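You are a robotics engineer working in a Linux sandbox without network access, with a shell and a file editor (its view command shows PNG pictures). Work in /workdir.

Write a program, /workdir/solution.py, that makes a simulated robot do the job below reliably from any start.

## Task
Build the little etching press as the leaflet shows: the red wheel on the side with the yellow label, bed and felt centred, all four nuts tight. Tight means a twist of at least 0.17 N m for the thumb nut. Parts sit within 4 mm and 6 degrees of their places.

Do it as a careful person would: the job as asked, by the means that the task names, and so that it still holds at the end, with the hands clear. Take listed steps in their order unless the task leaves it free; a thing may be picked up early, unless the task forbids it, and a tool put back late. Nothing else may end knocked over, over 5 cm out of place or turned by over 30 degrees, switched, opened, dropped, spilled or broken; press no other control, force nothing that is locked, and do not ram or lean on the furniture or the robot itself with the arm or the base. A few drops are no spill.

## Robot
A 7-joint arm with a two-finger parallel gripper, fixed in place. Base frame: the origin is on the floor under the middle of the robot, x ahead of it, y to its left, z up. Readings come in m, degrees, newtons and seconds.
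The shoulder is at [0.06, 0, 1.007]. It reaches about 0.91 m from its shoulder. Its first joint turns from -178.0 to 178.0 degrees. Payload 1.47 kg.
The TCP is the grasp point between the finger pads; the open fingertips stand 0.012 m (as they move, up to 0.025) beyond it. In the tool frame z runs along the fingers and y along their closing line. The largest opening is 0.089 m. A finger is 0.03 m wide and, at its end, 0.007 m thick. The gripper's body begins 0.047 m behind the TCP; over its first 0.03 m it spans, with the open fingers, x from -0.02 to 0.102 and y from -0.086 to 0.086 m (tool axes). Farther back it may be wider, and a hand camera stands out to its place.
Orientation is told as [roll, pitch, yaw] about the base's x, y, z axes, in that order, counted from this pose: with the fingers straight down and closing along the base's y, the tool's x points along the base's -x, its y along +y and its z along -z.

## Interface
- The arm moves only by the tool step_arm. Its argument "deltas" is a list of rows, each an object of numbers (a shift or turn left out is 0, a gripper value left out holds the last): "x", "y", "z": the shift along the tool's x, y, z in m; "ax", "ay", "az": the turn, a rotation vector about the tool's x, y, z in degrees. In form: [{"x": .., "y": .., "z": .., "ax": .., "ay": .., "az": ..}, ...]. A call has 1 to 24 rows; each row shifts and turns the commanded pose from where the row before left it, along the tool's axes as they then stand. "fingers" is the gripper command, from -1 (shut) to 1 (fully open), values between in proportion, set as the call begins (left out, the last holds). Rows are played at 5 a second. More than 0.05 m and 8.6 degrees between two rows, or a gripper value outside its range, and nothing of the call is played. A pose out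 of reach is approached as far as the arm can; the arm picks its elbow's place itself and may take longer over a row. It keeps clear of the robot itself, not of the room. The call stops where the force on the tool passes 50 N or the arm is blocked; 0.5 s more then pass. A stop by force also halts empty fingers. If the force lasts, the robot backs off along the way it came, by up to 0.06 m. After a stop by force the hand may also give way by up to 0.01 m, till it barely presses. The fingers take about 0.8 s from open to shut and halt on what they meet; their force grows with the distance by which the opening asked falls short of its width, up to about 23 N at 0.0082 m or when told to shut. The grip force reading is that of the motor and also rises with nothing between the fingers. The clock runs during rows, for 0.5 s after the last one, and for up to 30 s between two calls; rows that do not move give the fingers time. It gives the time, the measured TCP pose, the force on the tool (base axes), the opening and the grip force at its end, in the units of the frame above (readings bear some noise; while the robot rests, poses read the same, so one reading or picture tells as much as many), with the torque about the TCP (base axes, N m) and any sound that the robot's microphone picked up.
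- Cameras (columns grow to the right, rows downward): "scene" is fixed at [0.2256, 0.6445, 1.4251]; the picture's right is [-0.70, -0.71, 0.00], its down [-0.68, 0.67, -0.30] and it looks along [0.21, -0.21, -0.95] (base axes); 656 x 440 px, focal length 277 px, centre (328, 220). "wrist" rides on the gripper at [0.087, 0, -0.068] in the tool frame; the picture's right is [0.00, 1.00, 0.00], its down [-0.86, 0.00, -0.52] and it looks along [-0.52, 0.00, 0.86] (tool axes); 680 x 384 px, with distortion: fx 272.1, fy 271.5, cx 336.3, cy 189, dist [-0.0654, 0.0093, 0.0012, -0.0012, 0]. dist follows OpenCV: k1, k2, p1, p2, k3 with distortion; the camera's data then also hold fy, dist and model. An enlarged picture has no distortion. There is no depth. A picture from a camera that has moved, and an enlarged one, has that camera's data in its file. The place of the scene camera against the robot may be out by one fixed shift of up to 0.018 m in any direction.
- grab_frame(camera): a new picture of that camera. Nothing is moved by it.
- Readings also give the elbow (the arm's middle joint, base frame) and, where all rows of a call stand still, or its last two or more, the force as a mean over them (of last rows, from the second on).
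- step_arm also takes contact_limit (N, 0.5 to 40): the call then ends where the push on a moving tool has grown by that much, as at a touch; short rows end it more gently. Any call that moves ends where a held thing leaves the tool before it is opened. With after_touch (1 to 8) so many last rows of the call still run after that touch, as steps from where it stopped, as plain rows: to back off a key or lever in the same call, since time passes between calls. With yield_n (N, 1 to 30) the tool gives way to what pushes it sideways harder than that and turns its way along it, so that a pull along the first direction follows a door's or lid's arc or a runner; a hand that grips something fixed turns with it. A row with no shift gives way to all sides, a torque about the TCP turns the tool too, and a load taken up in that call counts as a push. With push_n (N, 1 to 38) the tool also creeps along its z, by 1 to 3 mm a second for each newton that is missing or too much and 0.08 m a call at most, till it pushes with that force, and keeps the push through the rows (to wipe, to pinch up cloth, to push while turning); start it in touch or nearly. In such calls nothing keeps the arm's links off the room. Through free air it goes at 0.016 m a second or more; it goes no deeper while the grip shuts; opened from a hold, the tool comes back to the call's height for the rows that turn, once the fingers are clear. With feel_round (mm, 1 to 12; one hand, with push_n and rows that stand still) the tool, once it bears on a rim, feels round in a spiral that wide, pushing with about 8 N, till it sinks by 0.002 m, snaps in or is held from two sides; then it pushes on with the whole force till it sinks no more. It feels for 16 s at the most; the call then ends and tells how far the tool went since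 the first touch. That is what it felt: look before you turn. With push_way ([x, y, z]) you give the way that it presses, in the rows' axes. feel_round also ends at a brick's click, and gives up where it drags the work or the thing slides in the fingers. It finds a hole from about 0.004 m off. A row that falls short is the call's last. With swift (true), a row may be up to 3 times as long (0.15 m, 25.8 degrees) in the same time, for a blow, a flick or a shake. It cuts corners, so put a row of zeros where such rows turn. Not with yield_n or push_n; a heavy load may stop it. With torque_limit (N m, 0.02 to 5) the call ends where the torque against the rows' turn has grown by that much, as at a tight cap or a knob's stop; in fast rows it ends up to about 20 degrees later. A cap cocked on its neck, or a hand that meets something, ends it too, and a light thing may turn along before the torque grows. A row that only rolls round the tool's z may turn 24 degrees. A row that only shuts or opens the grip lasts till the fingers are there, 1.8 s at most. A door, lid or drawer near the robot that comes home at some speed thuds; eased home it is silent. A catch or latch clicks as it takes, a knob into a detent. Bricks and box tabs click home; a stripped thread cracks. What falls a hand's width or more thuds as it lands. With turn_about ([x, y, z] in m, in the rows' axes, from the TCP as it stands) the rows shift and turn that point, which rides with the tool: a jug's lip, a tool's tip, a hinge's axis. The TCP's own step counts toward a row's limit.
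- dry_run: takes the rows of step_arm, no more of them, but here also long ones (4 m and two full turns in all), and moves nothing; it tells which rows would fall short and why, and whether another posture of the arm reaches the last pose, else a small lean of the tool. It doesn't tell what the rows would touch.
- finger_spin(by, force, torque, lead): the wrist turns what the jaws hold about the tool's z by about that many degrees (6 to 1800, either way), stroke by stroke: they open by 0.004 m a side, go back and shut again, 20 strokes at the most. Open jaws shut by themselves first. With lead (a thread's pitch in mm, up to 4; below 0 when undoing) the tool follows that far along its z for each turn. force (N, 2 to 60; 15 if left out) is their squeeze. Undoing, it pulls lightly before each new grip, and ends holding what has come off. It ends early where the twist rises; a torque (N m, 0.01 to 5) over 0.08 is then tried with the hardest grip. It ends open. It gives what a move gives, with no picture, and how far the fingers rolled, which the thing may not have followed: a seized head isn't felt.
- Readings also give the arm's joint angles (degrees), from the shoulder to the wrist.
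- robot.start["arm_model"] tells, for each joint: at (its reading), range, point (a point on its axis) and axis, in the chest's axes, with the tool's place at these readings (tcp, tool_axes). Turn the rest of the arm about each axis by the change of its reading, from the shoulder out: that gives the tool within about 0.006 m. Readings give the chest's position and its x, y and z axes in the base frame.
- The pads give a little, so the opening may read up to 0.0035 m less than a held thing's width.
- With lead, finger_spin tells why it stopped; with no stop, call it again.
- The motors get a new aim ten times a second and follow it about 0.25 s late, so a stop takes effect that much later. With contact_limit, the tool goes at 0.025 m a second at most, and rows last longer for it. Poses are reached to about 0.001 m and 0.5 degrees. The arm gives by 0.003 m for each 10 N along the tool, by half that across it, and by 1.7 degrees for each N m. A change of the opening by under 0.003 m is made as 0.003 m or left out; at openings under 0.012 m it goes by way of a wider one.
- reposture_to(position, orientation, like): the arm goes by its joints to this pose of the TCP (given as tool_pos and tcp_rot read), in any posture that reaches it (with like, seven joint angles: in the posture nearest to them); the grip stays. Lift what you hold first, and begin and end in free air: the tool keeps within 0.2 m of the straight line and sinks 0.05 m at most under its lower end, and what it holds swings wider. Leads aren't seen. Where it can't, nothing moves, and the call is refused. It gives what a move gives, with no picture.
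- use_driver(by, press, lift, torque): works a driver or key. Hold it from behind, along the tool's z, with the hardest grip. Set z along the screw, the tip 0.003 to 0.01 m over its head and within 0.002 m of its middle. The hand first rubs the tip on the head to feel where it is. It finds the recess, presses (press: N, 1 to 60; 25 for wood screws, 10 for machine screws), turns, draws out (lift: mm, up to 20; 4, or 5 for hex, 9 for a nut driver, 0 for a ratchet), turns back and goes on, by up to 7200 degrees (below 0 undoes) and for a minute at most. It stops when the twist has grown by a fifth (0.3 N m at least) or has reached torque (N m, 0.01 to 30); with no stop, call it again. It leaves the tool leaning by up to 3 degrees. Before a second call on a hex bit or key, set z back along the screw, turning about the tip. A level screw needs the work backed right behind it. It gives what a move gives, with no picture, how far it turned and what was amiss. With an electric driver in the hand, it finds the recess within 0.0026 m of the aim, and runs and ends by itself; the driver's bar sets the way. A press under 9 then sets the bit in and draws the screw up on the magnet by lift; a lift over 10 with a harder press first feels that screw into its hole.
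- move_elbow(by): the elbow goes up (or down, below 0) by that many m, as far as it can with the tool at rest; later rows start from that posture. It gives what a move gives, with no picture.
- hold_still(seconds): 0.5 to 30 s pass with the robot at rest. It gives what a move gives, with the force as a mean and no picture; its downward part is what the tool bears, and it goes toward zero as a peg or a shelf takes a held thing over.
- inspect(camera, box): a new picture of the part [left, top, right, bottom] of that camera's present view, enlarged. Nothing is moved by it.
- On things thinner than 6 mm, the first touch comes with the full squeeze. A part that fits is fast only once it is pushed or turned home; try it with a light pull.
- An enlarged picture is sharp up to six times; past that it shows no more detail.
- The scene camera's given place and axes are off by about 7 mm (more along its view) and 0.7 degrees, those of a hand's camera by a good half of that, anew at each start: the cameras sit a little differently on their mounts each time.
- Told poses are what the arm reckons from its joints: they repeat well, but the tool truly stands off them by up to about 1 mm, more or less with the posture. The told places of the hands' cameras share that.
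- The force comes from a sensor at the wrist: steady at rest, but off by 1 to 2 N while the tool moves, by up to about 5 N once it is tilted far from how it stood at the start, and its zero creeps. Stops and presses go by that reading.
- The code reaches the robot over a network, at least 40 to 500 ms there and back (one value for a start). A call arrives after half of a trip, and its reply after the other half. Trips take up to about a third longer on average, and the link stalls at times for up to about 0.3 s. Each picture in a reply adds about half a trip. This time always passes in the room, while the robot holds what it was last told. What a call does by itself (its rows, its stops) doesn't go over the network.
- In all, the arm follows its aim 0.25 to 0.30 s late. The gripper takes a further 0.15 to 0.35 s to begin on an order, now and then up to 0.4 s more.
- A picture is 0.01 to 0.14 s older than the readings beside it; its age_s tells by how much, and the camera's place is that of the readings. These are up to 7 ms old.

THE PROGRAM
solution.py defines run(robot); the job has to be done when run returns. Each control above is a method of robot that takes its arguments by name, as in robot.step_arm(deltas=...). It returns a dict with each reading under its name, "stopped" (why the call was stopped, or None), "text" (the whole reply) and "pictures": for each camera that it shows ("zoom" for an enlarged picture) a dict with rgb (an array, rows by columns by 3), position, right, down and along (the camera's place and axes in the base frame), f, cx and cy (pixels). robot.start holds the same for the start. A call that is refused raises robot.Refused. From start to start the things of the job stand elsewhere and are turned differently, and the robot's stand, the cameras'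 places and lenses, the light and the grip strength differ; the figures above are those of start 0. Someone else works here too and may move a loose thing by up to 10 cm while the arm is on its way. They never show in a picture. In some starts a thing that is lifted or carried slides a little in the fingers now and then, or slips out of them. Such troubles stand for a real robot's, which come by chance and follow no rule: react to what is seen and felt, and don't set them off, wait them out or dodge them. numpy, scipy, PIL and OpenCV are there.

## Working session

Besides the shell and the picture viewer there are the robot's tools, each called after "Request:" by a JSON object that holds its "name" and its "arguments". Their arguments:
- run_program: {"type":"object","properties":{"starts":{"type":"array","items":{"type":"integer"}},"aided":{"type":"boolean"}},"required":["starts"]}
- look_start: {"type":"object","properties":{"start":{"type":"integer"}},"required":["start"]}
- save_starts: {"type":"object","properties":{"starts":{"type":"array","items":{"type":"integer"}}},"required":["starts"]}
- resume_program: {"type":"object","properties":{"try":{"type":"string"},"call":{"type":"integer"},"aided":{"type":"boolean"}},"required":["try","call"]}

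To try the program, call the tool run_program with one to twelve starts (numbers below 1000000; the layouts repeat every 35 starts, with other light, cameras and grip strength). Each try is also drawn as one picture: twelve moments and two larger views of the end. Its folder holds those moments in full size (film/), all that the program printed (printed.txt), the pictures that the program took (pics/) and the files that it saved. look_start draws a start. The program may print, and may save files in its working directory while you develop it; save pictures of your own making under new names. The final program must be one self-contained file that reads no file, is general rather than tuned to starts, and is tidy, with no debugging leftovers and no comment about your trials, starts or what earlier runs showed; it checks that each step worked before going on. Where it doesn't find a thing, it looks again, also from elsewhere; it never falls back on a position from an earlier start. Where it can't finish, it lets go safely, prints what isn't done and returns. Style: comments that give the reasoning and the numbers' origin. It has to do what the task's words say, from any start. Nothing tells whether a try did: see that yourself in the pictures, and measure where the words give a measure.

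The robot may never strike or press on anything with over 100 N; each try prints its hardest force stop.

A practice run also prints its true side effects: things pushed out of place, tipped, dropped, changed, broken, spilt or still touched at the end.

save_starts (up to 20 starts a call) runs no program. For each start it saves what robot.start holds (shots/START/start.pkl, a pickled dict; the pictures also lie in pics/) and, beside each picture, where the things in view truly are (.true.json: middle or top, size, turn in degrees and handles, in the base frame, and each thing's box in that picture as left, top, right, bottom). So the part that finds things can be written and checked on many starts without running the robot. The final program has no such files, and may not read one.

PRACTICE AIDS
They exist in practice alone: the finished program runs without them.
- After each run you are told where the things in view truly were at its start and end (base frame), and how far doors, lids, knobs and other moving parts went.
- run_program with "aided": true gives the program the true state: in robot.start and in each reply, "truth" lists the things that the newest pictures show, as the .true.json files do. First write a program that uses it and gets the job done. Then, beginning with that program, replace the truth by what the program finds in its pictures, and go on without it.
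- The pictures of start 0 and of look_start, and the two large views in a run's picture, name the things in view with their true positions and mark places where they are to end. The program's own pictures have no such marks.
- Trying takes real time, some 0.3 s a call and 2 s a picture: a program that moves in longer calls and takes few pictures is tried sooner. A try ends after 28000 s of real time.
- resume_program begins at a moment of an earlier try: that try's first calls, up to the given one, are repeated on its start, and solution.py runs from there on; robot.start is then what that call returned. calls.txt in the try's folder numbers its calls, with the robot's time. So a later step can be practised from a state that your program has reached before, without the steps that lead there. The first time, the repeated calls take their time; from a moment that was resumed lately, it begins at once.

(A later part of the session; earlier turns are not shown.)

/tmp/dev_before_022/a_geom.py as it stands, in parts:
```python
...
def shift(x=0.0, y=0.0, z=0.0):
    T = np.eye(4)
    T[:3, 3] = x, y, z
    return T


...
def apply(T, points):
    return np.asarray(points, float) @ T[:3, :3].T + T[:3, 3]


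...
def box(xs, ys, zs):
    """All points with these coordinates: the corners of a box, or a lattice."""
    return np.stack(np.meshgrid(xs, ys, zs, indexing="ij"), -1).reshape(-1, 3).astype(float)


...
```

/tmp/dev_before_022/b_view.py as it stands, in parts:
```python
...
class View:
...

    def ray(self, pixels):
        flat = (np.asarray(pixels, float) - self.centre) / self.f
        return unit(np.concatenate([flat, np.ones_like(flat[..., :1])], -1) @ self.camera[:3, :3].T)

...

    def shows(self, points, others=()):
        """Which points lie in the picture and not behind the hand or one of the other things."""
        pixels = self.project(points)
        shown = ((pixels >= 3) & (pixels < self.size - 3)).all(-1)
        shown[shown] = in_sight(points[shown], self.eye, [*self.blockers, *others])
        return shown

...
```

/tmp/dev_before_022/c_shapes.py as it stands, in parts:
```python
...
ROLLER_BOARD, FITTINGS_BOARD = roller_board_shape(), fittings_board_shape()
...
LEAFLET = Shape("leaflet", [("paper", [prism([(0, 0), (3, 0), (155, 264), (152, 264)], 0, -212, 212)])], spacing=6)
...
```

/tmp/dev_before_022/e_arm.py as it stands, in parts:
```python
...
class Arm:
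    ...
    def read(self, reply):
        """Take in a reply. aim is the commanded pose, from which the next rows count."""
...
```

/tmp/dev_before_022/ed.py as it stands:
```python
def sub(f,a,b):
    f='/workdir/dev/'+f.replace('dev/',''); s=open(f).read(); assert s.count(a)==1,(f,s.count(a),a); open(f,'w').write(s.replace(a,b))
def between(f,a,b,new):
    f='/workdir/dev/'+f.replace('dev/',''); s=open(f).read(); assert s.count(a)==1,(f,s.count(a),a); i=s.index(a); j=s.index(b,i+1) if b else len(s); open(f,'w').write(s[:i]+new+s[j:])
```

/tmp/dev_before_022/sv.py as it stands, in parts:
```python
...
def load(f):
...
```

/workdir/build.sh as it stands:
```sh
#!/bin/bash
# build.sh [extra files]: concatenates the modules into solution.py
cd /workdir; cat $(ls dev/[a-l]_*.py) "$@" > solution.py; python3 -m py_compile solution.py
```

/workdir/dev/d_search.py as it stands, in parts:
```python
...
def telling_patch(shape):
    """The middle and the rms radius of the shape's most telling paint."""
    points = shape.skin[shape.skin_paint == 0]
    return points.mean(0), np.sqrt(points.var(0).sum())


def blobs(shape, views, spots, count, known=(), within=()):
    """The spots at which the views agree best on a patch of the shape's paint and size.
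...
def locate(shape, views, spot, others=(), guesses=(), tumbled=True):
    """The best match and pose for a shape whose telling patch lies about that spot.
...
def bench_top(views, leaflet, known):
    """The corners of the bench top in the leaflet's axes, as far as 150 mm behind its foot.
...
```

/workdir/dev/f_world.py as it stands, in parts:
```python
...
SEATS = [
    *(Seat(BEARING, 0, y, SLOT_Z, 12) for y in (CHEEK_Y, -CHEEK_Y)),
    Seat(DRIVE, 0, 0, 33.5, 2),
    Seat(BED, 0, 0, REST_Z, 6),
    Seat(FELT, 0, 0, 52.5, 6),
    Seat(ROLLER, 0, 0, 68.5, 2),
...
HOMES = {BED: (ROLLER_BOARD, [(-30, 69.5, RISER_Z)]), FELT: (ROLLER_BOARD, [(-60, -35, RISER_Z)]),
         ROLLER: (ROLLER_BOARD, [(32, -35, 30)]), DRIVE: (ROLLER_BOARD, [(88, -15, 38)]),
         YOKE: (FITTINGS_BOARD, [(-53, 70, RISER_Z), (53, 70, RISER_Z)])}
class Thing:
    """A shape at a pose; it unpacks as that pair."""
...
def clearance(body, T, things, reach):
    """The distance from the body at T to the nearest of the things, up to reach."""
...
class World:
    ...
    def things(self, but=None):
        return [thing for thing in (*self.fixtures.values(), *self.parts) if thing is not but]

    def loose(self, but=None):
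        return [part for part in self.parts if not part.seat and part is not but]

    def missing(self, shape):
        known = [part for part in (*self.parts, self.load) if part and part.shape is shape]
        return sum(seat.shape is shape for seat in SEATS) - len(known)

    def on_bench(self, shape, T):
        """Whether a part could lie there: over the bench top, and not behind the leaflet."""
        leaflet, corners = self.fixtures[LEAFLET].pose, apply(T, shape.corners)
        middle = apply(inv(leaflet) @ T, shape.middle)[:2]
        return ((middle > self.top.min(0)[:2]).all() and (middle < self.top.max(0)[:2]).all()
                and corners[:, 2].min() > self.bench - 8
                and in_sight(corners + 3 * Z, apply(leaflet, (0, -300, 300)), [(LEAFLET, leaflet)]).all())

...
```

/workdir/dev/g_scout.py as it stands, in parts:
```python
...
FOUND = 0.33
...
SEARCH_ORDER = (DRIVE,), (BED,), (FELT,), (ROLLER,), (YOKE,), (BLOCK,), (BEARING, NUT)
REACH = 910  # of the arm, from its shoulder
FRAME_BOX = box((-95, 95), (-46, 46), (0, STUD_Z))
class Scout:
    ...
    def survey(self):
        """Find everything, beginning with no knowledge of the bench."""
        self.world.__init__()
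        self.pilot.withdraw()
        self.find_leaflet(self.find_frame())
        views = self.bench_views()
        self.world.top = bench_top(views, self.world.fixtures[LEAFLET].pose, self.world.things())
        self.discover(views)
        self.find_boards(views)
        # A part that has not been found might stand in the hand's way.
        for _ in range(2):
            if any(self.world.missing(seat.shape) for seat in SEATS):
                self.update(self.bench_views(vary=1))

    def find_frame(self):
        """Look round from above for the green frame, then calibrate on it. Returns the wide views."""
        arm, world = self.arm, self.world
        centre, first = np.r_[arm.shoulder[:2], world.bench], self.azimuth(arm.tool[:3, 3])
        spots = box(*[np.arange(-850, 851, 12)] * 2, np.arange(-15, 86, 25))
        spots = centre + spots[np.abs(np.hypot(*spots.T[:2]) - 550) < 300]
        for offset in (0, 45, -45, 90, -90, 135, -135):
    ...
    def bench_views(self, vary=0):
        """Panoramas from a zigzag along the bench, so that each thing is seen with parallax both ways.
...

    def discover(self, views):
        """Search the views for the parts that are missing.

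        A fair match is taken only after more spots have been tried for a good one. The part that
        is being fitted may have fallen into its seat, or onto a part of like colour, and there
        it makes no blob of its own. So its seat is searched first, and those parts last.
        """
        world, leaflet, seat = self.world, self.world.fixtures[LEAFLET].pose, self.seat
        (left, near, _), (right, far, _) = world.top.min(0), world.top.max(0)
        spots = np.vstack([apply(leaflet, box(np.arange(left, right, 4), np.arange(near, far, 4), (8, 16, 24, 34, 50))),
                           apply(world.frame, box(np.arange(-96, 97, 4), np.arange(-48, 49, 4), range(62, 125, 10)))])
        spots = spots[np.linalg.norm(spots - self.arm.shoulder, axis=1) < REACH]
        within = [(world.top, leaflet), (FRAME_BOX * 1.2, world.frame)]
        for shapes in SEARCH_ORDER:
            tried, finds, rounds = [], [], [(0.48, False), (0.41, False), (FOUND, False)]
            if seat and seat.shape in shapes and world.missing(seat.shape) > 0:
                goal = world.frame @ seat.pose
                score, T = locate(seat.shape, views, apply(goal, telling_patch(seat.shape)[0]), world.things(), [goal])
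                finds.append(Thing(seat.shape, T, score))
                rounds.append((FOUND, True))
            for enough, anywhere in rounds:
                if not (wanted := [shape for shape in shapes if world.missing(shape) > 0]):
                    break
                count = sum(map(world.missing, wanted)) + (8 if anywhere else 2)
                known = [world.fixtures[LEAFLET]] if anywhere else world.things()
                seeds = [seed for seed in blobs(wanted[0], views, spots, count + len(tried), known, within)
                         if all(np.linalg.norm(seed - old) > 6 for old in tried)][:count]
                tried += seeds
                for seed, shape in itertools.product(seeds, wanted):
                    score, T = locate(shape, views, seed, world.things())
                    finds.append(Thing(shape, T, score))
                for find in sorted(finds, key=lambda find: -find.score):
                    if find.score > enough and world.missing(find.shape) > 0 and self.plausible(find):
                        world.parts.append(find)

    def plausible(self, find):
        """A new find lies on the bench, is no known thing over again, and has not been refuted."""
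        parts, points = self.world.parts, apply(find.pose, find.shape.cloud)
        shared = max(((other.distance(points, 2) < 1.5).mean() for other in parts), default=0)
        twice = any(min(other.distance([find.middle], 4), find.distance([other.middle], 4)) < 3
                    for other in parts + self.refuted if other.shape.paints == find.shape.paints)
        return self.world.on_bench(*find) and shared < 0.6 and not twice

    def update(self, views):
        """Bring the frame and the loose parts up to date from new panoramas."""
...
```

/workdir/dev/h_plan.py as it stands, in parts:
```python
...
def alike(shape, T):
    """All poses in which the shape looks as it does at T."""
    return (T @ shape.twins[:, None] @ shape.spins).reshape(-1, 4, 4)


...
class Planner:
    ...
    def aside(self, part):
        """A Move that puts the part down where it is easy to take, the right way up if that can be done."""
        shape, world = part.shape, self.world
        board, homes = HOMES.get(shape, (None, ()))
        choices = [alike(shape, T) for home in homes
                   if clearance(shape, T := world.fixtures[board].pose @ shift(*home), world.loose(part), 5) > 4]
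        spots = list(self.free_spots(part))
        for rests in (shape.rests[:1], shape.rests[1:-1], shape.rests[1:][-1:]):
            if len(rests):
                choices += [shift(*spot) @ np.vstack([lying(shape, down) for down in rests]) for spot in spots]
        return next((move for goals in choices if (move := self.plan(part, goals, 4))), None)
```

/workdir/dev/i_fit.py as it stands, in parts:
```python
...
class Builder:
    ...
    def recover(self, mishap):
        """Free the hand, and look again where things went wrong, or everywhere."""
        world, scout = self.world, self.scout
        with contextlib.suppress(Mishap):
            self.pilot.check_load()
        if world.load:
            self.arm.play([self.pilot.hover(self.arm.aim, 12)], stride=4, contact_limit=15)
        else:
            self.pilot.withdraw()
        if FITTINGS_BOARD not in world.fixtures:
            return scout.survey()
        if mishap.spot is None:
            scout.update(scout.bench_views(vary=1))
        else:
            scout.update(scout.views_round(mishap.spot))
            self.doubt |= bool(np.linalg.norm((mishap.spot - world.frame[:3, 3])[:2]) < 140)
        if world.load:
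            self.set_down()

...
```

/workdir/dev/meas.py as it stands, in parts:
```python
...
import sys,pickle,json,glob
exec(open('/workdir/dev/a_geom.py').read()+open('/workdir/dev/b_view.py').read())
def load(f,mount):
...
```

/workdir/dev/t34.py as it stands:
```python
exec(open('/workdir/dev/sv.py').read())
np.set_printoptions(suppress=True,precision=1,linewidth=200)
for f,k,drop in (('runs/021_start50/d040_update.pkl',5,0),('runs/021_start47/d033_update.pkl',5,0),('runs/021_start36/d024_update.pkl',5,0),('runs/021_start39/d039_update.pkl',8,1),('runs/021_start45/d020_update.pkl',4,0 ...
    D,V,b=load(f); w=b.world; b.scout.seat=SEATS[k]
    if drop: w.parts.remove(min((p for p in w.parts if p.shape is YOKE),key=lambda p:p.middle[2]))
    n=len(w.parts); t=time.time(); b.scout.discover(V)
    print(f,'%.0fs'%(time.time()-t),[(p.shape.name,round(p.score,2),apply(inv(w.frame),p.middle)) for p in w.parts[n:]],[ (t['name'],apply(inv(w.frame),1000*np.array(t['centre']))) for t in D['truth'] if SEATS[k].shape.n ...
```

```bash
cd /workdir; python3 - <<'E'
exec(open('dev/ed.py').read())
g='dev/g_scout.py'
sub(g,'''            if any(self.world.missing(seat.shape) for seat in SEATS):
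                self.update(self.bench_views(vary=1))
''','''            if any(self.world.missing(seat.shape) for seat in SEATS):
                self.sweep()

    def sweep(self):
        """Look over the whole bench again, from other stations."""
        views = self.bench_views(vary=1)
        self.world.top = bench_top(views, self.world.fixtures[LEAFLET].pose, self.world.things())
        self.update(views)
''')
between(g,"    def discover(self, views):","    def plausible(self, find):",'''    def discover(self, views):
        """Search the views for the parts that are missing.

        A fair match is taken only after more spots have been tried for a good one. The part that
        is being fitted may have fallen into its seat, or onto a part of like colour, where it makes
        no blob of its own. So the seat and the boards' rests are searched first, and such parts last.
        """
        world, leaflet = self.world, self.world.fixtures[LEAFLET].pose
        (left, near, _), (right, far, _) = world.top.min(0), world.top.max(0)
        spots = np.vstack([apply(leaflet, box(np.arange(left, right, 4), np.arange(near, far, 4), (8, 16, 24, 34, 50))),
                           apply(world.frame, box(np.arange(-96, 97, 4), np.arange(-48, 49, 4), range(62, 125, 10)))])
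        spots = spots[np.linalg.norm(spots - self.arm.shoulder, axis=1) < REACH]
        within = [(world.top, leaflet), (FRAME_BOX * 1.2, world.frame)]
        for shapes in SEARCH_ORDER:
            rounds = [(0.48, False), (0.41, False), (FOUND, False)]
            places = [(shape, T) for shape in shapes for T in world.homes(shape)]
            if self.seat and self.seat.shape in shapes:
                rounds.append((FOUND, True))
                places.append((self.seat.shape, world.frame @ self.seat.pose))
            tried, finds = [], [self.find(shape, views, apply(T, telling_patch(shape)[0]), [T])
                                for shape, T in places if world.missing(shape) > 0]
            for enough, anywhere in rounds:
                if not (wanted := [shape for shape in shapes if world.missing(shape) > 0]):
                    break
                count = sum(map(world.missing, wanted)) + (8 if anywhere else 2)
                known = [world.fixtures[LEAFLET]] if anywhere else world.things()
                seeds = [seed for seed in blobs(wanted[0], views, spots, count + len(tried), known, within)
                         if all(np.linalg.norm(seed - old) > 6 for old in tried)][:count]
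                tried += seeds
                finds += [self.find(shape, views, seed) for seed in seeds for shape in wanted]
                for find in sorted(finds, key=lambda find: -find.score):
                    if find.score > enough and world.missing(find.shape) > 0 and self.plausible(find):
                        world.parts.append(find)

    def find(self, shape, views, spot, guesses=()):
        score, T = locate(shape, views, spot, self.world.things(), guesses)
        return Thing(shape, T, score)

''')
sub('dev/f_world.py','''    def on_bench(self, shape, T):''','''    def homes(self, shape):
        """The poses in which the boards take that shape, once they have been found."""
        board, spots = HOMES.get(shape, (None, ()))
        return [self.fixtures[board].pose @ shift(*spot) for spot in spots if board in self.fixtures]

    def on_bench(self, shape, T):''')
sub('dev/h_plan.py','''        board, homes = HOMES.get(shape, (None, ()))
        choices = [alike(shape, T) for home in homes
                   if clearance(shape, T := world.fixtures[board].pose @ shift(*home), world.loose(part), 5) > 4]
''','''        choices = [alike(shape, T) for T in world.homes(shape) if clearance(shape, T, world.loose(part), 5) > 4]
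''')
sub('dev/i_fit.py',"            scout.update(scout.bench_views(vary=1))\n","            scout.sweep()\n")
between('dev/b_view.py',"    def ray(self, pixels):","    def shows(self, points, others=()):","")
E
grep -n "\.ray(\|on_plane\|UPRIGHT" dev/[a-l]_*.py dev/x_*.py
cat > /tmp/a.py <<'E'
exec(open('/workdir/dev/sv.py').read())
np.set_printoptions(suppress=True,precision=0,linewidth=200)
D,V,b=load('runs/021_start46/d003_update.pkl'); w=b.world; n=len(w.parts)
b.scout.discover(V); print([(p.shape.name,round(p.score,2),p.middle) for p in w.parts[n:]])
D,V,b=load('runs/021_start46/d002_survey.pkl'); w=b.world; n=len(w.parts)
w.fixtures.pop(ROLLER_BOARD,0),w.fixtures.pop(FITTINGS_BOARD,0)
w.top=bench_top(V,w.fixtures[LEAFLET].pose,w.things())
b.scout.discover(V); print([(p.shape.name,round(p.score,2),p.middle) for p in w.parts[n:]])
E
python3 /tmp/a.py & python3 dev/t34.py | cut -c1-130; wait; cat dev/a_geom.py dev/d_tcalib.py
```

```text
dev/b_view.py:248:FREE, UPRIGHT = stiffness([20, 20, 20, 60, 60, 60]), stiffness([20, 20, 20, 0.01, 0.01, 60])
dev/d_tcalib.py:27:        H[6:12, 6:12] = UPRIGHT
dev/x_phys.py:53:            T1=fit(sh,pose(turn(Z,heading((T if name=='nut' else T1)[:3,0]))[:3,:3],T1[:3,3]),V,(1,.7,.5),prior=UPRIGHT)
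[('yoke bar', np.float64(0.48), array([516., 228., 762.])), ('yoke bar', np.float64(0.43), array([441., 303., 762.]))]
[('yoke bar', np.float64(0.47), array([516., 227., 759.])), ('yoke bar', np.float64(0.45), array([441., 302., 760.]))]
runs/021_start50/d040_update.pkl 10s [('top roller', np.float64(0.52), array([-0.5, -4.3, 68.3]))] [('top roller', array([-0.6, -4
runs/021_start47/d033_update.pkl 11s [('top roller', np.float64(0.5), array([10.3, -4.6, 68. ]))] [('top roller', array([ 9.5, -3.
runs/021_start36/d024_update.pkl 8s [('top roller', np.float64(0.6), array([ 4.1,  3.3, 85. ]))] [('top roller', array([ 4.5,  3. 
runs/021_start39/d039_update.pkl 10s [('yoke bar', np.float64(0.74), array([-0.3, 37.1, 97.1]))] [('yoke bar', array([-0.7, 37.4, 
runs/021_start45/d020_update.pkl 4s [('felt', np.float64(0.6), array([12.7, -3.7, 53.2]))] [('felt pad', array([11.3, -3.1, 54. ])
import collections
import contextlib
import copy
import functools
import itertools

import cv2
import numpy as np
from scipy.ndimage import map_coordinates, maximum_filter1d
from scipy.spatial import ConvexHull, KDTree
from scipy.spatial.transform import Rotation

# ---------------------------------------------------------------------------
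# Poses are 4 x 4 matrices. Lengths are in mm and angles in degrees; only the
# Arm and View classes see the robot's metres.
# ---------------------------------------------------------------------------
X, Y, Z = np.eye(3)


def unit(v):
    v = np.asarray(v, float)
    return v / np.maximum(np.linalg.norm(v, axis=-1, keepdims=True), 1e-12)


def shift(x=0.0, y=0.0, z=0.0):
    T = np.eye(4)
    T[:3, 3] = x, y, z
    return T


def turn(axis, degrees):
    T = np.eye(4)
    T[:3, :3] = cv2.Rodrigues(unit(axis) * np.radians(degrees))[0]
    return T


def pose(R, p):
    """One pose, or a row of them."""
    T = np.zeros(np.broadcast_shapes(np.shape(R)[:-2], np.shape(p)[:-1]) + (4, 4))
    T[..., :3, :3], T[..., :3, 3], T[..., 3, 3] = R, p, 1
    return T


def inv(T):
    return pose(T[:3, :3].T, -T[:3, :3].T @ T[:3, 3])


def about(point, T):
    """The turn T, made about that point."""
    return shift(*point) @ T @ shift(*-np.asarray(point))


def apply(T, points):
    return np.asarray(points, float) @ T[:3, :3].T + T[:3, 3]


def rotvec(R):
    return np.degrees(Rotation.from_matrix(R[:3, :3]).as_rotvec())


def angle(a, b):
    return float(np.degrees(np.arccos(np.clip(unit(a) @ unit(b), -1, 1))))


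def heading(v):
    return float(np.degrees(np.arctan2(v[1], v[0])))


def wrap(degrees):
    return (degrees + 180) % 360 - 180


def gap(A, B):
    """Distance and angle between two poses."""
    return np.linalg.norm(A[:3, 3] - B[:3, 3]), np.linalg.norm(rotvec(inv(A) @ B))


def nudged(T, step):
    """T shifted by step[:3] and turned about its own origin by step[3:] (rad), in outer axes."""
    return pose(cv2.Rodrigues(np.array(step[3:6]))[0] @ T[:3, :3], T[:3, 3] + step[:3])


def aligning(a, b):
    """The shortest turn that takes direction a to direction b."""
    axis = np.cross(a, b)
    if np.linalg.norm(axis) < 1e-9:
        axis = np.cross(a, [0.3, 0.5, 0.8])
    return turn(axis, angle(a, b))


def blend(A, B, share):
    """The pose that lies this share of the way from A to B."""
    step = np.r_[B[:3, 3] - A[:3, 3], np.radians(rotvec(B @ inv(A)))]
    return nudged(A, step * share)


def sphere_points(count):
    """Evenly spread directions (a Fibonacci spiral)."""
    z = 1 - (2 * np.arange(count) + 1) / count
    phi = np.arange(count) * np.pi * (3 - np.sqrt(5))
    return np.c_[np.sqrt(1 - z * z) * np.cos(phi), np.sqrt(1 - z * z) * np.sin(phi), z]


DIRECTIONS = sphere_points(300)  # about 12 degrees apart


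# ---------------------------------------------------------------------------
# Shapes: every thing is a union of convex solids, each given by its corners.
# ---------------------------------------------------------------------------
def box(xs, ys, zs):
    """All points with these coordinates: the corners of a box, or a lattice."""
    return np.stack(np.meshgrid(xs, ys, zs, indexing="ij"), -1).reshape(-1, 3).astype(float)


def lathe(profile, sides=24):
    """A convex solid of revolution about z from (radius, z) pairs."""
    phi = np.arange(sides) * 2 * np.pi / sides
    return np.array([(r * np.cos(a), r * np.sin(a), z) for r, z in profile for a in phi])


def prism(outline, axis, a, b):
    """A flat outline drawn out from a to b along the axis with that number."""
    return np.array([np.insert(np.array(p, float), axis, t) for p in outline for t in (a, b)])


def mirrored(solids, *axes):
    for axis in axes:
        solids = solids + [s * (1 - 2 * axis) for s in solids]
    return solids


class Solids:
    """A union of convex solids, as half-spaces, for distance and sight tests."""

    def __init__(self, solids):
        hulls = [ConvexHull(corners) for corners in solids]
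        planes = [np.float32(np.unique(hull.equations.round(5) + 0.0, axis=0)) for hull in hulls]
        self.pieces = [(p, hull.min_bound[:, None], hull.max_bound[:, None]) for p, hull in zip(planes, hulls)]
        self.planes = np.vstack(planes)
        self.first = np.cumsum([0] + [len(p) for p in planes[:-1]])
        self.each, self.corners = solids, np.vstack(solids)
        self.low, self.high = self.corners.min(0), self.corners.max(0)
        self.middle = (self.low + self.high) / 2
        self.radius = np.linalg.norm(self.corners - self.middle, axis=1).max()

    def heights(self, points):
        return self.planes[:, :3] @ np.asarray(points, np.float32).T + self.planes[:, 3:]

    def distance(self, points, reach=2.0):
        """Below 0 inside; outside it exceeds neither the true distance nor reach."""
        found = np.full(len(points), reach, np.float32)
        near = np.flatnonzero(((points > self.low - reach) & (points < self.high + reach)).all(1))
        columns = np.ascontiguousarray(points[near].T, np.float32)
        for planes, low, high in self.pieces if len(near) else ():
            close = ((columns > low - reach) & (columns < high + reach)).all(0)
            index = near[close]
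            found[index] = np.minimum(found[index], (planes[:, :3] @ columns[:, close] + planes[:, 3:]).max(0))
        return found

    def hides(self, points, eye):
        """Which points have a solid between themselves and the eye.

        The solids are shrunk by 0.2 mm, so that no edge hides itself.
        """
        near, far = self.heights(points) + 0.2, self.heights([eye]) + 0.2
        with np.errstate(divide="ignore", invalid="ignore"):
            cut = near / (near - far)
        enter = np.where(near > 0, np.where(far < 0, cut, 2), 0)
        leave = np.where((near <= 0) & (far > 0), cut, 1)
        return (np.maximum.reduceat(enter, self.first) < np.minimum.reduceat(leave, self.first)).any(0)


def in_sight(points, eye, things):
    """Which points none of the (solids, pose) pairs hides from the eye."""
    shown = np.ones(len(points), bool)
    for solids, T in things:
        index, back = np.flatnonzero(shown), inv(T)
        local, origin = apply(back, points[index]), apply(back, eye)
        near = np.linalg.norm(np.cross(unit(local - origin), solids.middle - origin), axis=1) < solids.radius
        if near.any():
            shown[index[near]] = ~solids.hides(local[near], origin)
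    return shown


class Shape(Solids):
    """A thing's solids, with sample points on its edges and on its faces.

    paints: (colour, solids) pairs, the most telling colour first.
    marks: (closed outline, face normal) pairs for holes, which show as edges
    but do not change the solid.
    flips: the axes about which half a turn leaves the thing as it was.
    axis: its axis, if it is round.
    rests: the directions that point down when it lies at rest, the usual one first.
    widths: its width along x, y and z where the jaws can take it that way, else 0.
    weight: in N, where that matters.
    """

    def __init__(self, name, paints, marks=(), spacing=2.0, flips=(), axis=None, rests=(-Z,), widths=(), weight=0):
        self.painted = [(corners, colour) for colour, solids in paints for corners in solids]
        super().__init__([corners for corners, _ in self.painted])
        self.name, self.axis, self.rests, self.widths, self.weight = name, axis, unit(rests), widths, weight
        self.paints = tuple(colour for colour, _ in paints)
        self.twins = np.array([np.eye(4)] + [about(self.middle, turn(a, 180)) for a in flips])
        self.spins = np.array([np.eye(4)] if axis is None else [turn(axis, a) for a in range(0, 360, 15)])
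        self._aspects = {}
        edges, skin = [], []
        random = np.random.default_rng(0)
        for colour, (_, solids) in enumerate(paints):
            for corners in solids:
                hull = ConvexHull(corners)
                normals = hull.equations[:, :3]
                for i, triangle in enumerate(hull.simplices):
                    for k, j in enumerate(hull.neighbors[i]):
                        if i < j and normals[i] @ normals[j] < 0.9999:
                            edges.append((*corners[np.delete(triangle, k)], normals[i], normals[j]))
                    a, b, c = corners[triangle]
                    area = np.linalg.norm(np.cross(b - a, c - a)) / 2
                    count = int(area / (1.5 * spacing) ** 2 + random.random())
                    skin += [(w @ corners[triangle], normals[i], colour) for w in random.dirichlet([1] * 3, count)]
        points, normals, colours = (np.array(column) for column in zip(*skin))
        bare = self.distance(points + 0.3 * normals) > 0.1
        self.skin, self.skin_normal, self.skin_paint = points[bare], normals[bare], colours[bare]

        point, along, left, right = self._sample(edges, spacing)
        # Where two solids meet flush there is no edge to be seen: of a ring of
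        # points round it, about half or all then lie inside the union.
        phi = (np.arange(24) + 0.5) * np.pi / 12
        ring = np.cos(phi)[:, None, None] * left + np.sin(phi)[:, None, None] * np.cross(along, left)
        inside = np.array([self.distance(point + 0.2 * r) < 0 for r in ring]).sum(0)
        smooth = (left * right).sum(1) > 0.92
        keep = np.where(smooth, inside < 14, (np.abs(inside - 12) > 0) & (inside < 23))
        columns = [c[keep] for c in (point, along, left, right, smooth)]
        if marks:
            drawn = self._sample([(a, b, n, n) for outline, n in marks
                                  for a, b in zip(outline, np.roll(outline, 1, 0))], spacing / 1.5)
            drawn.append(np.zeros(len(drawn[0]), bool))
            columns = [np.concatenate(pair) for pair in zip(columns, drawn)]
        self.point, self.along, self.left, self.right, self.smooth = columns
        self.cloud = np.vstack([self.skin, self.point])

    @staticmethod
    def _sample(edges, spacing):
        rows, owed = [], 0.5
        for a, b, left, right in edges:
            owed += np.linalg.norm(b - a) / spacing
            count, owed = int(owed), owed % 1
            rows += [(a + (b - a) * (k + 0.5) / count, unit(b - a), left, right) for k in range(count)]
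        return [np.array(column) for column in zip(*rows)]

    def keep_edges(self, keep):
        self.point, self.along, self.left, self.right, self.smooth = (
            column[keep] for column in (self.point, self.along, self.left, self.right, self.smooth))

    def seen_edges(self, eye):
        """The edge samples that show from the eye (given in the thing's own axes).

        A round surface has an edge only where it turns away from the eye.
        """
        sight = unit(eye - self.point)
        left, right = (self.left * sight).sum(1), (self.right * sight).sum(1)
        index = np.flatnonzero(np.where(self.smooth, left * right < 0, np.maximum(left, right) > 0.05))
        return index[~self.hides(self.point[index], eye)]

    def seen_skin(self, eye):
        index = np.flatnonzero((self.skin_normal * unit(eye - self.skin)).sum(1) > 0.2)
        return index[~self.hides(self.skin[index], eye)]

    def aspect(self, k):
        """An even choice of the edge and face samples that show from DIRECTIONS[k]."""
        if k not in self._aspects:
            eye = self.middle + DIRECTIONS[k] * (300 + 2 * self.radius)
            self._aspects[k] = [np.resize(index if len(index) else 0, count) if len(index) < count
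                                else index[np.arange(count) * len(index) // count]
                                for index, count in ((self.seen_edges(eye), 96), (self.seen_skin(eye), 48))]
        return self._aspects[k]


def find_fingers(mount, view):
    """A first calibration: shift the camera till it sees the fingers where they are."""
    fingers, bare = finger_shape(view.opening), view.redrawn(view.rgb, view.f, view.centre)
    bare.blockers = []
    # The told place of the camera is off by about 4 mm along each axis.
    poses = np.array([view.tool @ shift(*d) for d in itertools.product(np.arange(-15, 16, 1.5), repeat=3)])
    poses = climb(fingers, poses, [bare], (1, 0.6, 0.3), 20, LEVEL, colour=False)
    fits = [fit(fingers, T, [bare], (0.7, 0.5, 0.4, 0.3), prior=stiffness([9, 9, 9, 0.3, 0.3, 0.3])) for T in poses[:5]]
    best = max(fits, key=lambda T: agreement(fingers, T, [bare], slack=0.15))
    mount[:] = inv(view.told) @ view.tool @ inv(best) @ view.camera
    return fingers, view.tool, bare


def calibrate(mount, frame, frame_views, finger_sights, reaches):
    """Find the wrist camera's true place on the hand, and return the frame's pose.

    The fingers, whose place is known, fix the camera's position; the frame, seen
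    from several sides, fixes its axes. mount is changed in place. Each view may
    also be off by a shift of its own, as the arm's true pose is.
    """
    size = 12 + 3 * len(frame_views)
    for reach in reaches:
        H, g = np.zeros((size, size)), np.zeros(size)
        H[:6, :6] = stiffness([10, 10, 10, 1, 1, 1])
        H[6:12, 6:12] = UPRIGHT
        H[12:, 12:] = np.eye(size - 12) / 0.3 ** 2
        for k, (shape, T, view) in enumerate([(FRAME, frame, v) for v in frame_views] + finger_sights):
            index = shown_edges(shape, T, view)
            if len(index) <= 5:
                continue
            points, across, miss, weight = edge_equations(shape, T, view, index, reach if shape is FRAME else 0.4)
            J = np.zeros((len(index), size))
            J[:, :6] = -motion_columns(points, across, view.eye) @ np.kron(np.eye(2), view.camera[:3, :3])
            if shape is FRAME:
                J[:, 6:12] = motion_columns(points, across, frame[:3, 3])
                J[:, 12 + 3 * k:15 + 3 * k] = across
            else:
                weight = 9 * weight  # the fingers are three times nearer
            H += J.T @ (J * weight[:, None])
            g += J.T @ (weight * miss)
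        step = np.linalg.solve(H, g)
        mount[:] = mount @ nudged(np.eye(4), step[:6])
        frame = nudged(frame, step[6:12])
    return frame
```

```bash
cd /workdir; ./build.sh dev/x_debug.py
```

```text
(no output)
```

Request:
{"name": "run_program", "arguments": {"starts": [81,71,72,73,75,76,84,87]}}

```text
start 81: the program ran to its end; ended at 1791 s after 529 calls; force stops 0; side effects: none; picture: runs/022_start81/film.png
truly, at the start (base frame, m): press frame middle [0.248, 0.385, 0.795], turned 124.0 degrees; drive roller middle [0.121, 0.476, 0.778], turned -47.0 degrees; press bed middle [0.11, 0.627, 0.76], turned -47.0 degrees; felt pad middle [0.013, 0.577, 0.758], turned -47.0 degrees; top roller middle [0.076, 0.51, 0.77], turned -47.0 degrees; brass bearing middle [0.353, 0.283, 0.756], turned -19.0 degrees; pressure block middle [0.45, 0.201, 0.756], turned -45.0 degrees; yoke bar middle [0.441, 0.304, 0.761], turned -45.0 degrees; brass bearing middle [0.421, 0.264, 0.756], turned -37.0 degrees; pressure block middle [0.458, 0.126, 0.756], turned 105.0 degrees; yoke bar middle [0.516, 0.229, 0.761], turned -45.0 degrees; thumb nut middle [0.322, 0.251, 0.755], turned 18.0 degrees; thumb nut middle [0.337, 0.191, 0.755], turned -180.0 degrees; thumb nut middle [0.417, 0.148, 0.755], turned 30.0 degrees; thumb nut middle [0.64, 0.199, 0.747], turned 65.0 degrees; press leaflet middle [0.429, 0.535, 0.873], turned -43.0 degrees
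truly, at the end (base frame, m): press frame middle [0.248, 0.385, 0.795], turned 124.0 degrees; drive roller middle [0.256, 0.391, 0.774], turned 124.0 degrees; press bed middle [0.247, 0.386, 0.79], turned -56.0 degrees; felt pad middle [0.249, 0.384, 0.794], turned 125.0 degrees; top roller middle [0.248, 0.386, 0.809], turned -56.0 degrees; pressure block middle [0.217, 0.364, 0.824], turned 124.0 degrees; yoke bar middle [0.217, 0.364, 0.837], turned -55.0 degrees; brass bearing middle [0.279, 0.406, 0.77], turned 125.0 degrees; pressure block middle [0.279, 0.407, 0.824], turned 124.0 degrees; yoke bar middle [0.279, 0.406, 0.837], turned -55.0 degrees; thumb nut middle [0.202, 0.387, 0.849], turned 69.0 degrees; thumb nut middle [0.294, 0.384, 0.849], turned -152.0 degrees; thumb nut middle [0.263, 0.428, 0.849], turned 61.0 degrees; thumb nut middle [0.233, 0.342, 0.849], turned 52.0 degrees; press leaflet middle [0.429, 0.535, 0.873], turned -43.0 degrees; fittings board middle [0.429, 0.217, 0.748], turned -45.0 degrees
The press is built.

start 71: the program ran to its end; ended at 1908 s after 612 calls; force stops 0; side effects: none; picture: runs/022_start71/film.png
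truly, at the start (base frame, m): press frame middle [0.363, 0.502, 0.795], turned -46.0 degrees; drive roller middle [0.192, 0.544, 0.778], turned -48.0 degrees; press bed middle [0.183, 0.696, 0.76], turned -48.0 degrees; felt pad middle [0.071, 0.654, 0.758], turned -40.0 degrees; top roller middle [0.133, 0.618, 0.761], turned -42.0 degrees; brass bearing middle [0.419, 0.26, 0.756], turned -105.0 degrees; pressure block middle [0.456, 0.347, 0.756], turned -87.0 degrees; yoke bar middle [0.512, 0.375, 0.761], turned -45.0 degrees; brass bearing middle [0.518, 0.321, 0.756], turned 42.0 degrees; pressure block middle [0.675, 0.335, 0.748], turned 21.0 degrees; yoke bar middle [0.587, 0.3, 0.761], turned -45.0 degrees; thumb nut middle [0.399, 0.301, 0.755], turned -45.0 degrees; thumb nut middle [0.345, 0.336, 0.747], turned -151.0 degrees; thumb nut middle [0.48, 0.257, 0.755], turned -14.0 degrees; thumb nut middle [0.624, 0.217, 0.747], turned 77.0 degrees
truly, at the end (base frame, m): press frame middle [0.362, 0.501, 0.795], turned -45.0 degrees; drive roller middle [0.355, 0.493, 0.774], turned -45.0 degrees; press bed middle [0.364, 0.5, 0.79], turned -45.0 degrees; felt pad middle [0.361, 0.501, 0.794], turned -46.0 degrees; top roller middle [0.362, 0.501, 0.809], turned -45.0 degrees; brass bearing middle [0.336, 0.475, 0.77], turned -45.0 degrees; pressure block middle [0.389, 0.527, 0.824], turned -45.0 degrees; yoke bar middle [0.388, 0.527, 0.837], turned -46.0 degrees; pressure block middle [0.336, 0.475, 0.824], turned 135.0 degrees; yoke bar middle [0.336, 0.475, 0.837], turned -45.0 degrees; thumb nut middle [0.317, 0.494, 0.849], turned -20.0 degrees; thumb nut middle [0.407, 0.507, 0.849], turned 156.0 degrees; thumb nut middle [0.355, 0.455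, 0.849], turned 8.0 degrees; thumb nut middle [0.369, 0.546, 0.849], turned -162.0 degrees; press leaflet middle [0.457, 0.639, 0.873], turned -45.0 degrees; fittings board middle [0.5, 0.288, 0.748], turned -45.0 degrees
Looking again: the thumb nut slipped from the jaws.
The press is built.

start 72: the program ran to its end; ended at 1758 s after 547 calls; force stops 0; side effects: none; picture: runs/022_start72/film.png
truly, at the start (base frame, m): press frame middle [0.261, 0.361, 0.795], turned 24.0 degrees; drive roller middle [0.162, 0.448, 0.778], turned -45.0 degrees; press bed middle [0.147, 0.599, 0.76], turned -45.0 degrees; felt pad middle [0.051, 0.546, 0.758], turned -45.0 degrees; top roller middle [0.085, 0.453, 0.766], turned 130.0 degrees; brass bearing middle [0.412, 0.239, 0.756], turned -45.0 degrees; pressure block middle [0.485, 0.165, 0.756], turned -45.0 degrees; yoke bar middle [0.477, 0.269, 0.761], turned -45.0 degrees; brass bearing middle [0.448, 0.202, 0.756], turned -45.0 degrees; pressure block middle [0.538, 0.16, 0.756], turned 51.0 degrees; yoke bar middle [0.552, 0.194, 0.761], turned -45.0 degrees; thumb nut middle [0.31, 0.216, 0.747], turned 174.0 degrees; thumb nut middle [0.347, 0.246, 0.747], turned 132.0 degrees; thumb nut middle [0.414, 0.137, 0.755], turned -166.0 degrees; thumb nut middle [0.638, 0.135, 0.747], turned 43.0 degrees; fittings board middle [0.465, 0.182, 0.748], turned -45.0 degrees
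truly, at the end (base frame, m): press frame middle [0.26, 0.361, 0.795], turned 24.0 degrees; drive roller middle [0.265, 0.351, 0.774], turned 23.0 degrees; press bed middle [0.261, 0.361, 0.79], turned -156.0 degrees; felt pad middle [0.26, 0.361, 0.794], turned -157.0 degrees; top roller middle [0.26, 0.362, 0.809], turned -156.0 degrees; brass bearing middle [0.246, 0.395, 0.77], turned -157.0 degrees; pressure block middle [0.246, 0.395, 0.824], turned -156.0 degrees; yoke bar middle [0.246, 0.394, 0.837], turned 23.0 degrees; brass bearing middle [0.275, 0.327, 0.77], turned 23.0 degrees; pressure block middle [0.275, 0.326, 0.824], turned 24.0 degrees; yoke bar middle [0.275, 0.327, 0.837], turned 24.0 degrees; thumb nut middle [0.25, 0.316, 0.849], turned 130.0 degrees; thumb nut middle [0.27, 0.405, 0.849], turned -82.0 degrees; thumb nut middle [0.3, 0.337, 0.849], turned -139.0 degrees; thumb nut middle [0.221, 0.384, 0.849], turned -143.0 degrees; fittings board middle [0.465, 0.182, 0.748], turned -45.0 degrees
The press is built.

start 73: the program ran to its end; ended at 1806 s after 561 calls; force stops 0; side effects: none; picture: runs/022_start73/film.png
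truly, at the start (base frame, m): press frame middle [0.371, 0.424, 0.795], turned -50.0 degrees; drive roller middle [0.223, 0.4, 0.762], turned -153.0 degrees; press bed middle [0.182, 0.634, 0.76], turned -45.0 degrees; felt pad middle [0.093, 0.587, 0.758], turned -58.0 degrees; top roller middle [0.143, 0.58, 0.765], turned -157.0 degrees; brass bearing middle [0.455, 0.291, 0.756], turned 57.0 degrees; pressure block middle [0.52, 0.201, 0.756], turned -45.0 degrees; yoke bar middle [0.512, 0.304, 0.761], turned -45.0 degrees; brass bearing middle [0.481, 0.221, 0.756], turned 88.0 degrees; pressure block middle [0.615, 0.163, 0.752], turned 136.0 degrees; yoke bar middle [0.587, 0.229, 0.761], turned -45.0 degrees; thumb nut middle [0.365, 0.284, 0.747], turned -131.0 degrees; thumb nut middle [0.437, 0.192, 0.755], turned -45.0 degrees; thumb nut middle [0.475, 0.154, 0.755], turned -45.0 degrees; thumb nut middle [0.554, 0.155, 0.755], turned -81.0 degrees; roller board middle [0.154, 0.564, 0.756], turned -45.0 degrees
truly, at the end (base frame, m): press frame middle [0.371, 0.424, 0.795], turned -50.0 degrees; drive roller middle [0.363, 0.416, 0.774], turned -50.0 degrees; press bed middle [0.37, 0.425, 0.79], turned 130.0 degrees; felt pad middle [0.37, 0.424, 0.794], turned -51.0 degrees; top roller middle [0.371, 0.423, 0.809], turned 129.0 degrees; pressure block middle [0.4, 0.447, 0.824], turned 130.0 degrees; yoke bar middle [0.4, 0.447, 0.837], turned -51.0 degrees; brass bearing middle [0.343, 0.4, 0.77], turned -50.0 degrees; pressure block middle [0.342, 0.4, 0.824], turned 130.0 degrees; yoke bar middle [0.343, 0.4, 0.837], turned -51.0 degrees; thumb nut middle [0.417, 0.426, 0.849], turned 20.0 degrees; thumb nut middle [0.325, 0.421, 0.849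], turned 113.0 degrees; thumb nut middle [0.36, 0.379, 0.849], turned 109.0 degrees; thumb nut middle [0.382, 0.468, 0.849], turned -98.0 degrees; press leaflet middle [0.482, 0.56, 0.873], turned -44.0 degrees; roller board middle [0.154, 0.563, 0.756], turned -45.0 degrees
The press is built.

start 75: the program ran to its end; ended at 1947 s after 609 calls; force stops 0; side effects: none; picture: runs/022_start75/film.png
truly, at the start (base frame, m): press frame middle [0.318, 0.458, 0.795], turned -50.0 degrees; drive roller middle [0.166, 0.523, 0.778], turned -43.0 degrees; press bed middle [0.146, 0.674, 0.76], turned -43.0 degrees; felt pad middle [0.052, 0.618, 0.758], turned -43.0 degrees; top roller middle [0.061, 0.548, 0.761], turned 68.0 degrees; brass bearing middle [0.408, 0.323, 0.756], turned 145.0 degrees; pressure block middle [0.5, 0.23, 0.756], turned 143.0 degrees; yoke bar middle [0.477, 0.339, 0.761], turned -45.0 degrees; brass bearing middle [0.45, 0.294, 0.756], turned 96.0 degrees; pressure block middle [0.61, 0.227, 0.753], turned 114.0 degrees; yoke bar middle [0.552, 0.264, 0.761], turned -45.0 degrees; thumb nut middle [0.364, 0.289, 0.755], turned -11.0 degrees; thumb nut middle [0.404, 0.203, 0.755], turned -109.0 degrees; thumb nut middle [0.467, 0.199, 0.755], turned 138.0 degrees; thumb nut middle [0.548, 0.083, 0.747], turned -129.0 degrees; roller board middle [0.12, 0.602, 0.756], turned -43.0 degrees
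truly, at the end (base frame, m): press frame middle [0.318, 0.458, 0.795], turned -50.0 degrees; drive roller middle [0.31, 0.451, 0.774], turned -50.0 degrees; press bed middle [0.318, 0.458, 0.79], turned -49.0 degrees; felt pad middle [0.318, 0.458, 0.794], turned -50.0 degrees; top roller middle [0.317, 0.458, 0.809], turned -50.0 degrees; brass bearing middle [0.346, 0.482, 0.77], turned 130.0 degrees; yoke bar middle [0.346, 0.482, 0.837], turned -49.0 degrees; brass bearing middle [0.29, 0.434, 0.77], turned 130.0 degrees; pressure block middle [0.29, 0.434, 0.824], turned -50.0 degrees; yoke bar middle [0.29, 0.434, 0.837], turned -49.0 degrees; thumb nut middle [0.364, 0.461, 0.849], turned -37.0 degrees; thumb nut middle [0.272, 0.454, 0.849], turned 43.0 degrees; thumb nut middle [0.307, 0.413, 0.849], turned 116.0 degrees; thumb nut middle [0.329, 0.502, 0.849], turned 59.0 degrees; press leaflet middle [0.454, 0.581, 0.873], turned -45.0 degrees; fittings board middle [0.465, 0.252, 0.748], turned -45.0 degrees
Looking again: the bearing slipped from the jaws.
Looking again: the bed slipped from the jaws.
The press is built.

start 76: the program ran to its end; ended at 1883 s after 570 calls; force stops 0; side effects: none; picture: runs/022_start76/film.png
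truly, at the start (base frame, m): press frame middle [0.371, 0.429, 0.795], turned -45.0 degrees; drive roller middle [0.19, 0.465, 0.778], turned -48.0 degrees; press bed middle [0.182, 0.617, 0.76], turned -48.0 degrees; felt pad middle [0.084, 0.569, 0.758], turned -48.0 degrees; top roller middle [0.146, 0.501, 0.77], turned -48.0 degrees; brass bearing middle [0.343, 0.265, 0.748], turned -166.0 degrees; pressure block middle [0.537, 0.228, 0.756], turned -152.0 degrees; yoke bar middle [0.512, 0.304, 0.761], turned -45.0 degrees; brass bearing middle [0.484, 0.237, 0.756], turned -45.0 degrees; pressure block middle [0.582, 0.088, 0.748], turned -152.0 degrees; yoke bar middle [0.587, 0.229, 0.761], turned -45.0 degrees; thumb nut middle [0.485, 0.165, 0.755], turned -40.0 degrees; thumb nut middle [0.455, 0.199, 0.755], turned 84.0 degrees; thumb nut middle [0.411, 0.311, 0.752], turned 41.0 degrees; thumb nut middle [0.643, 0.106, 0.747], turned 127.0 degrees; roller board middle [0.15, 0.548, 0.756], turned -48.0 degrees
truly, at the end (base frame, m): press frame middle [0.371, 0.429, 0.795], turned -45.0 degrees; drive roller middle [0.364, 0.422, 0.774], turned -44.0 degrees; press bed middle [0.371, 0.429, 0.79], turned 135.0 degrees; felt pad middle [0.37, 0.43, 0.794], turned 136.0 degrees; top roller middle [0.371, 0.429, 0.809], turned -45.0 degrees; pressure block middle [0.397, 0.455, 0.824], turned -45.0 degrees; yoke bar middle [0.397, 0.455, 0.837], turned -45.0 degrees; brass bearing middle [0.345, 0.403, 0.77], turned -44.0 degrees; pressure block middle [0.345, 0.403, 0.824], turned 135.0 degrees; yoke bar middle [0.344, 0.403, 0.837], turned -45.0 degrees; thumb nut middle [0.326, 0.422, 0.849], turned -5.0 degrees; thumb nut middle [0.416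, 0.437, 0.849], turned -161.0 degrees; thumb nut middle [0.378, 0.475, 0.849], turned -56.0 degrees; thumb nut middle [0.364, 0.384, 0.849], turned -92.0 degrees; press leaflet middle [0.497, 0.535, 0.873], turned -45.0 degrees; roller board middle [0.15, 0.548, 0.756], turned -48.0 degrees
The press is built.

start 84: the program ran to its end; ended at 1901 s after 578 calls; force stops 0; side effects: none; picture: runs/022_start84/film.png
truly, at the start (base frame, m): press frame middle [0.376, 0.501, 0.795], turned 47.0 degrees; drive roller middle [0.231, 0.559, 0.778], turned -45.0 degrees; press bed middle [0.214, 0.71, 0.76], turned -45.0 degrees; felt pad middle [0.119, 0.656, 0.758], turned -45.0 degrees; top roller middle [0.184, 0.592, 0.77], turned -45.0 degrees; brass bearing middle [0.472, 0.275, 0.756], turned 63.0 degrees; pressure block middle [0.584, 0.327, 0.756], turned -135.0 degrees; yoke bar middle [0.547, 0.41, 0.761], turned -45.0 degrees; brass bearing middle [0.613, 0.408, 0.751], turned -41.0 degrees; pressure block middle [0.725, 0.268, 0.748], turned -24.0 degrees; yoke bar middle [0.622, 0.335, 0.761], turned -45.0 degrees; thumb nut middle [0.377, 0.369, 0.747], turned 88.0 degrees; thumb nut middle [0.505, 0.334, 0.755], turned 118.0 degrees; thumb nut middle [0.511, 0.26, 0.755], turned -45.0 degrees; thumb nut middle [0.731, 0.382, 0.747], turned -78.0 degrees; fittings board middle [0.535, 0.323, 0.748], turned -45.0 degrees
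truly, at the end (base frame, m): press frame middle [0.376, 0.501, 0.795], turned 47.0 degrees; drive roller middle [0.384, 0.494, 0.774], turned 47.0 degrees; press bed middle [0.376, 0.501, 0.79], turned -133.0 degrees; felt pad middle [0.375, 0.5, 0.794], turned -133.0 degrees; top roller middle [0.376, 0.502, 0.809], turned 47.0 degrees; brass bearing middle [0.349, 0.526, 0.77], turned 47.0 degrees; pressure block middle [0.349, 0.526, 0.824], turned -133.0 degrees; yoke bar middle [0.349, 0.526, 0.837], turned 47.0 degrees; brass bearing middle [0.403, 0.476, 0.77], turned 47.0 degrees; pressure block middle [0.403, 0.476, 0.824], turned 47.0 degrees; yoke bar middle [0.403, 0.475, 0.837], turned -133.0 degrees; thumb nut middle [0.367, 0.546, 0.849], turned 80.0 degrees; thumb nut middle [0.385, 0.456, 0.849], turned -126.0 degrees; thumb nut middle [0.421, 0.495, 0.849], turned 76.0 degrees; thumb nut middle [0.33, 0.506, 0.849], turned -3.0 degrees; press leaflet middle [0.525, 0.652, 0.873], turned -45.0 degrees
The press is built.

start 87: the program ran to its end; ended at 1992 s after 578 calls; force stops 0; side effects: none; picture: runs/022_start87/film.png
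truly, at the start (base frame, m): press frame middle [0.489, 0.479, 0.795], turned -26.0 degrees; drive roller middle [0.339, 0.554, 0.778], turned -45.0 degrees; press bed middle [0.323, 0.705, 0.76], turned -45.0 degrees; felt pad middle [0.228, 0.652, 0.758], turned -45.0 degrees; top roller middle [0.293, 0.587, 0.77], turned -45.0 degrees; brass bearing middle [0.581, 0.374, 0.756], turned -68.0 degrees; pressure block middle [0.692, 0.276, 0.756], turned -140.0 degrees; yoke bar middle [0.653, 0.375, 0.761], turned -45.0 degrees; brass bearing middle [0.625, 0.308, 0.756], turned -45.0 degrees; pressure block middle [0.755, 0.143, 0.748], turned -161.0 degrees; yoke bar middle [0.728, 0.3, 0.761], turned -45.0 degrees; thumb nut middle [0.558, 0.336, 0.755], turned -54.0 degrees; thumb nut middle [0.528, 0.287, 0.755], turned -92.0 degrees; thumb nut middle [0.624, 0.213, 0.755], turned -107.0 degrees; thumb nut middle [0.787, 0.231, 0.747], turned 38.0 degrees; roller board middle [0.295, 0.634, 0.756], turned -45.0 degrees
truly, at the end (base frame, m): press frame middle [0.489, 0.479, 0.795], turned -26.0 degrees; drive roller middle [0.484, 0.469, 0.774], turned -26.0 degrees; press bed middle [0.488, 0.478, 0.79], turned 154.0 degrees; felt pad middle [0.488, 0.479, 0.794], turned 154.0 degrees; top roller middle [0.488, 0.479, 0.809], turned -26.0 degrees; brass bearing middle [0.505, 0.512, 0.77], turned 154.0 degrees; pressure block middle [0.505, 0.512, 0.824], turned 154.0 degrees; yoke bar middle [0.505, 0.512, 0.837], turned -26.0 degrees; brass bearing middle [0.472, 0.445, 0.77], turned -26.0 degrees; pressure block middle [0.473, 0.445, 0.824], turned -26.0 degrees; yoke bar middle [0.473, 0.445, 0.837], turned -26.0 degrees; thumb nut middle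 [0.529, 0.5, 0.849], turned 9.0 degrees; thumb nut middle [0.448, 0.457, 0.849], turned -40.0 degrees; thumb nut middle [0.497, 0.434, 0.849], turned -51.0 degrees; thumb nut middle [0.48, 0.524, 0.849], turned 105.0 degrees; press leaflet middle [0.645, 0.609, 0.873], turned -45.0 degrees
The press is built.
```

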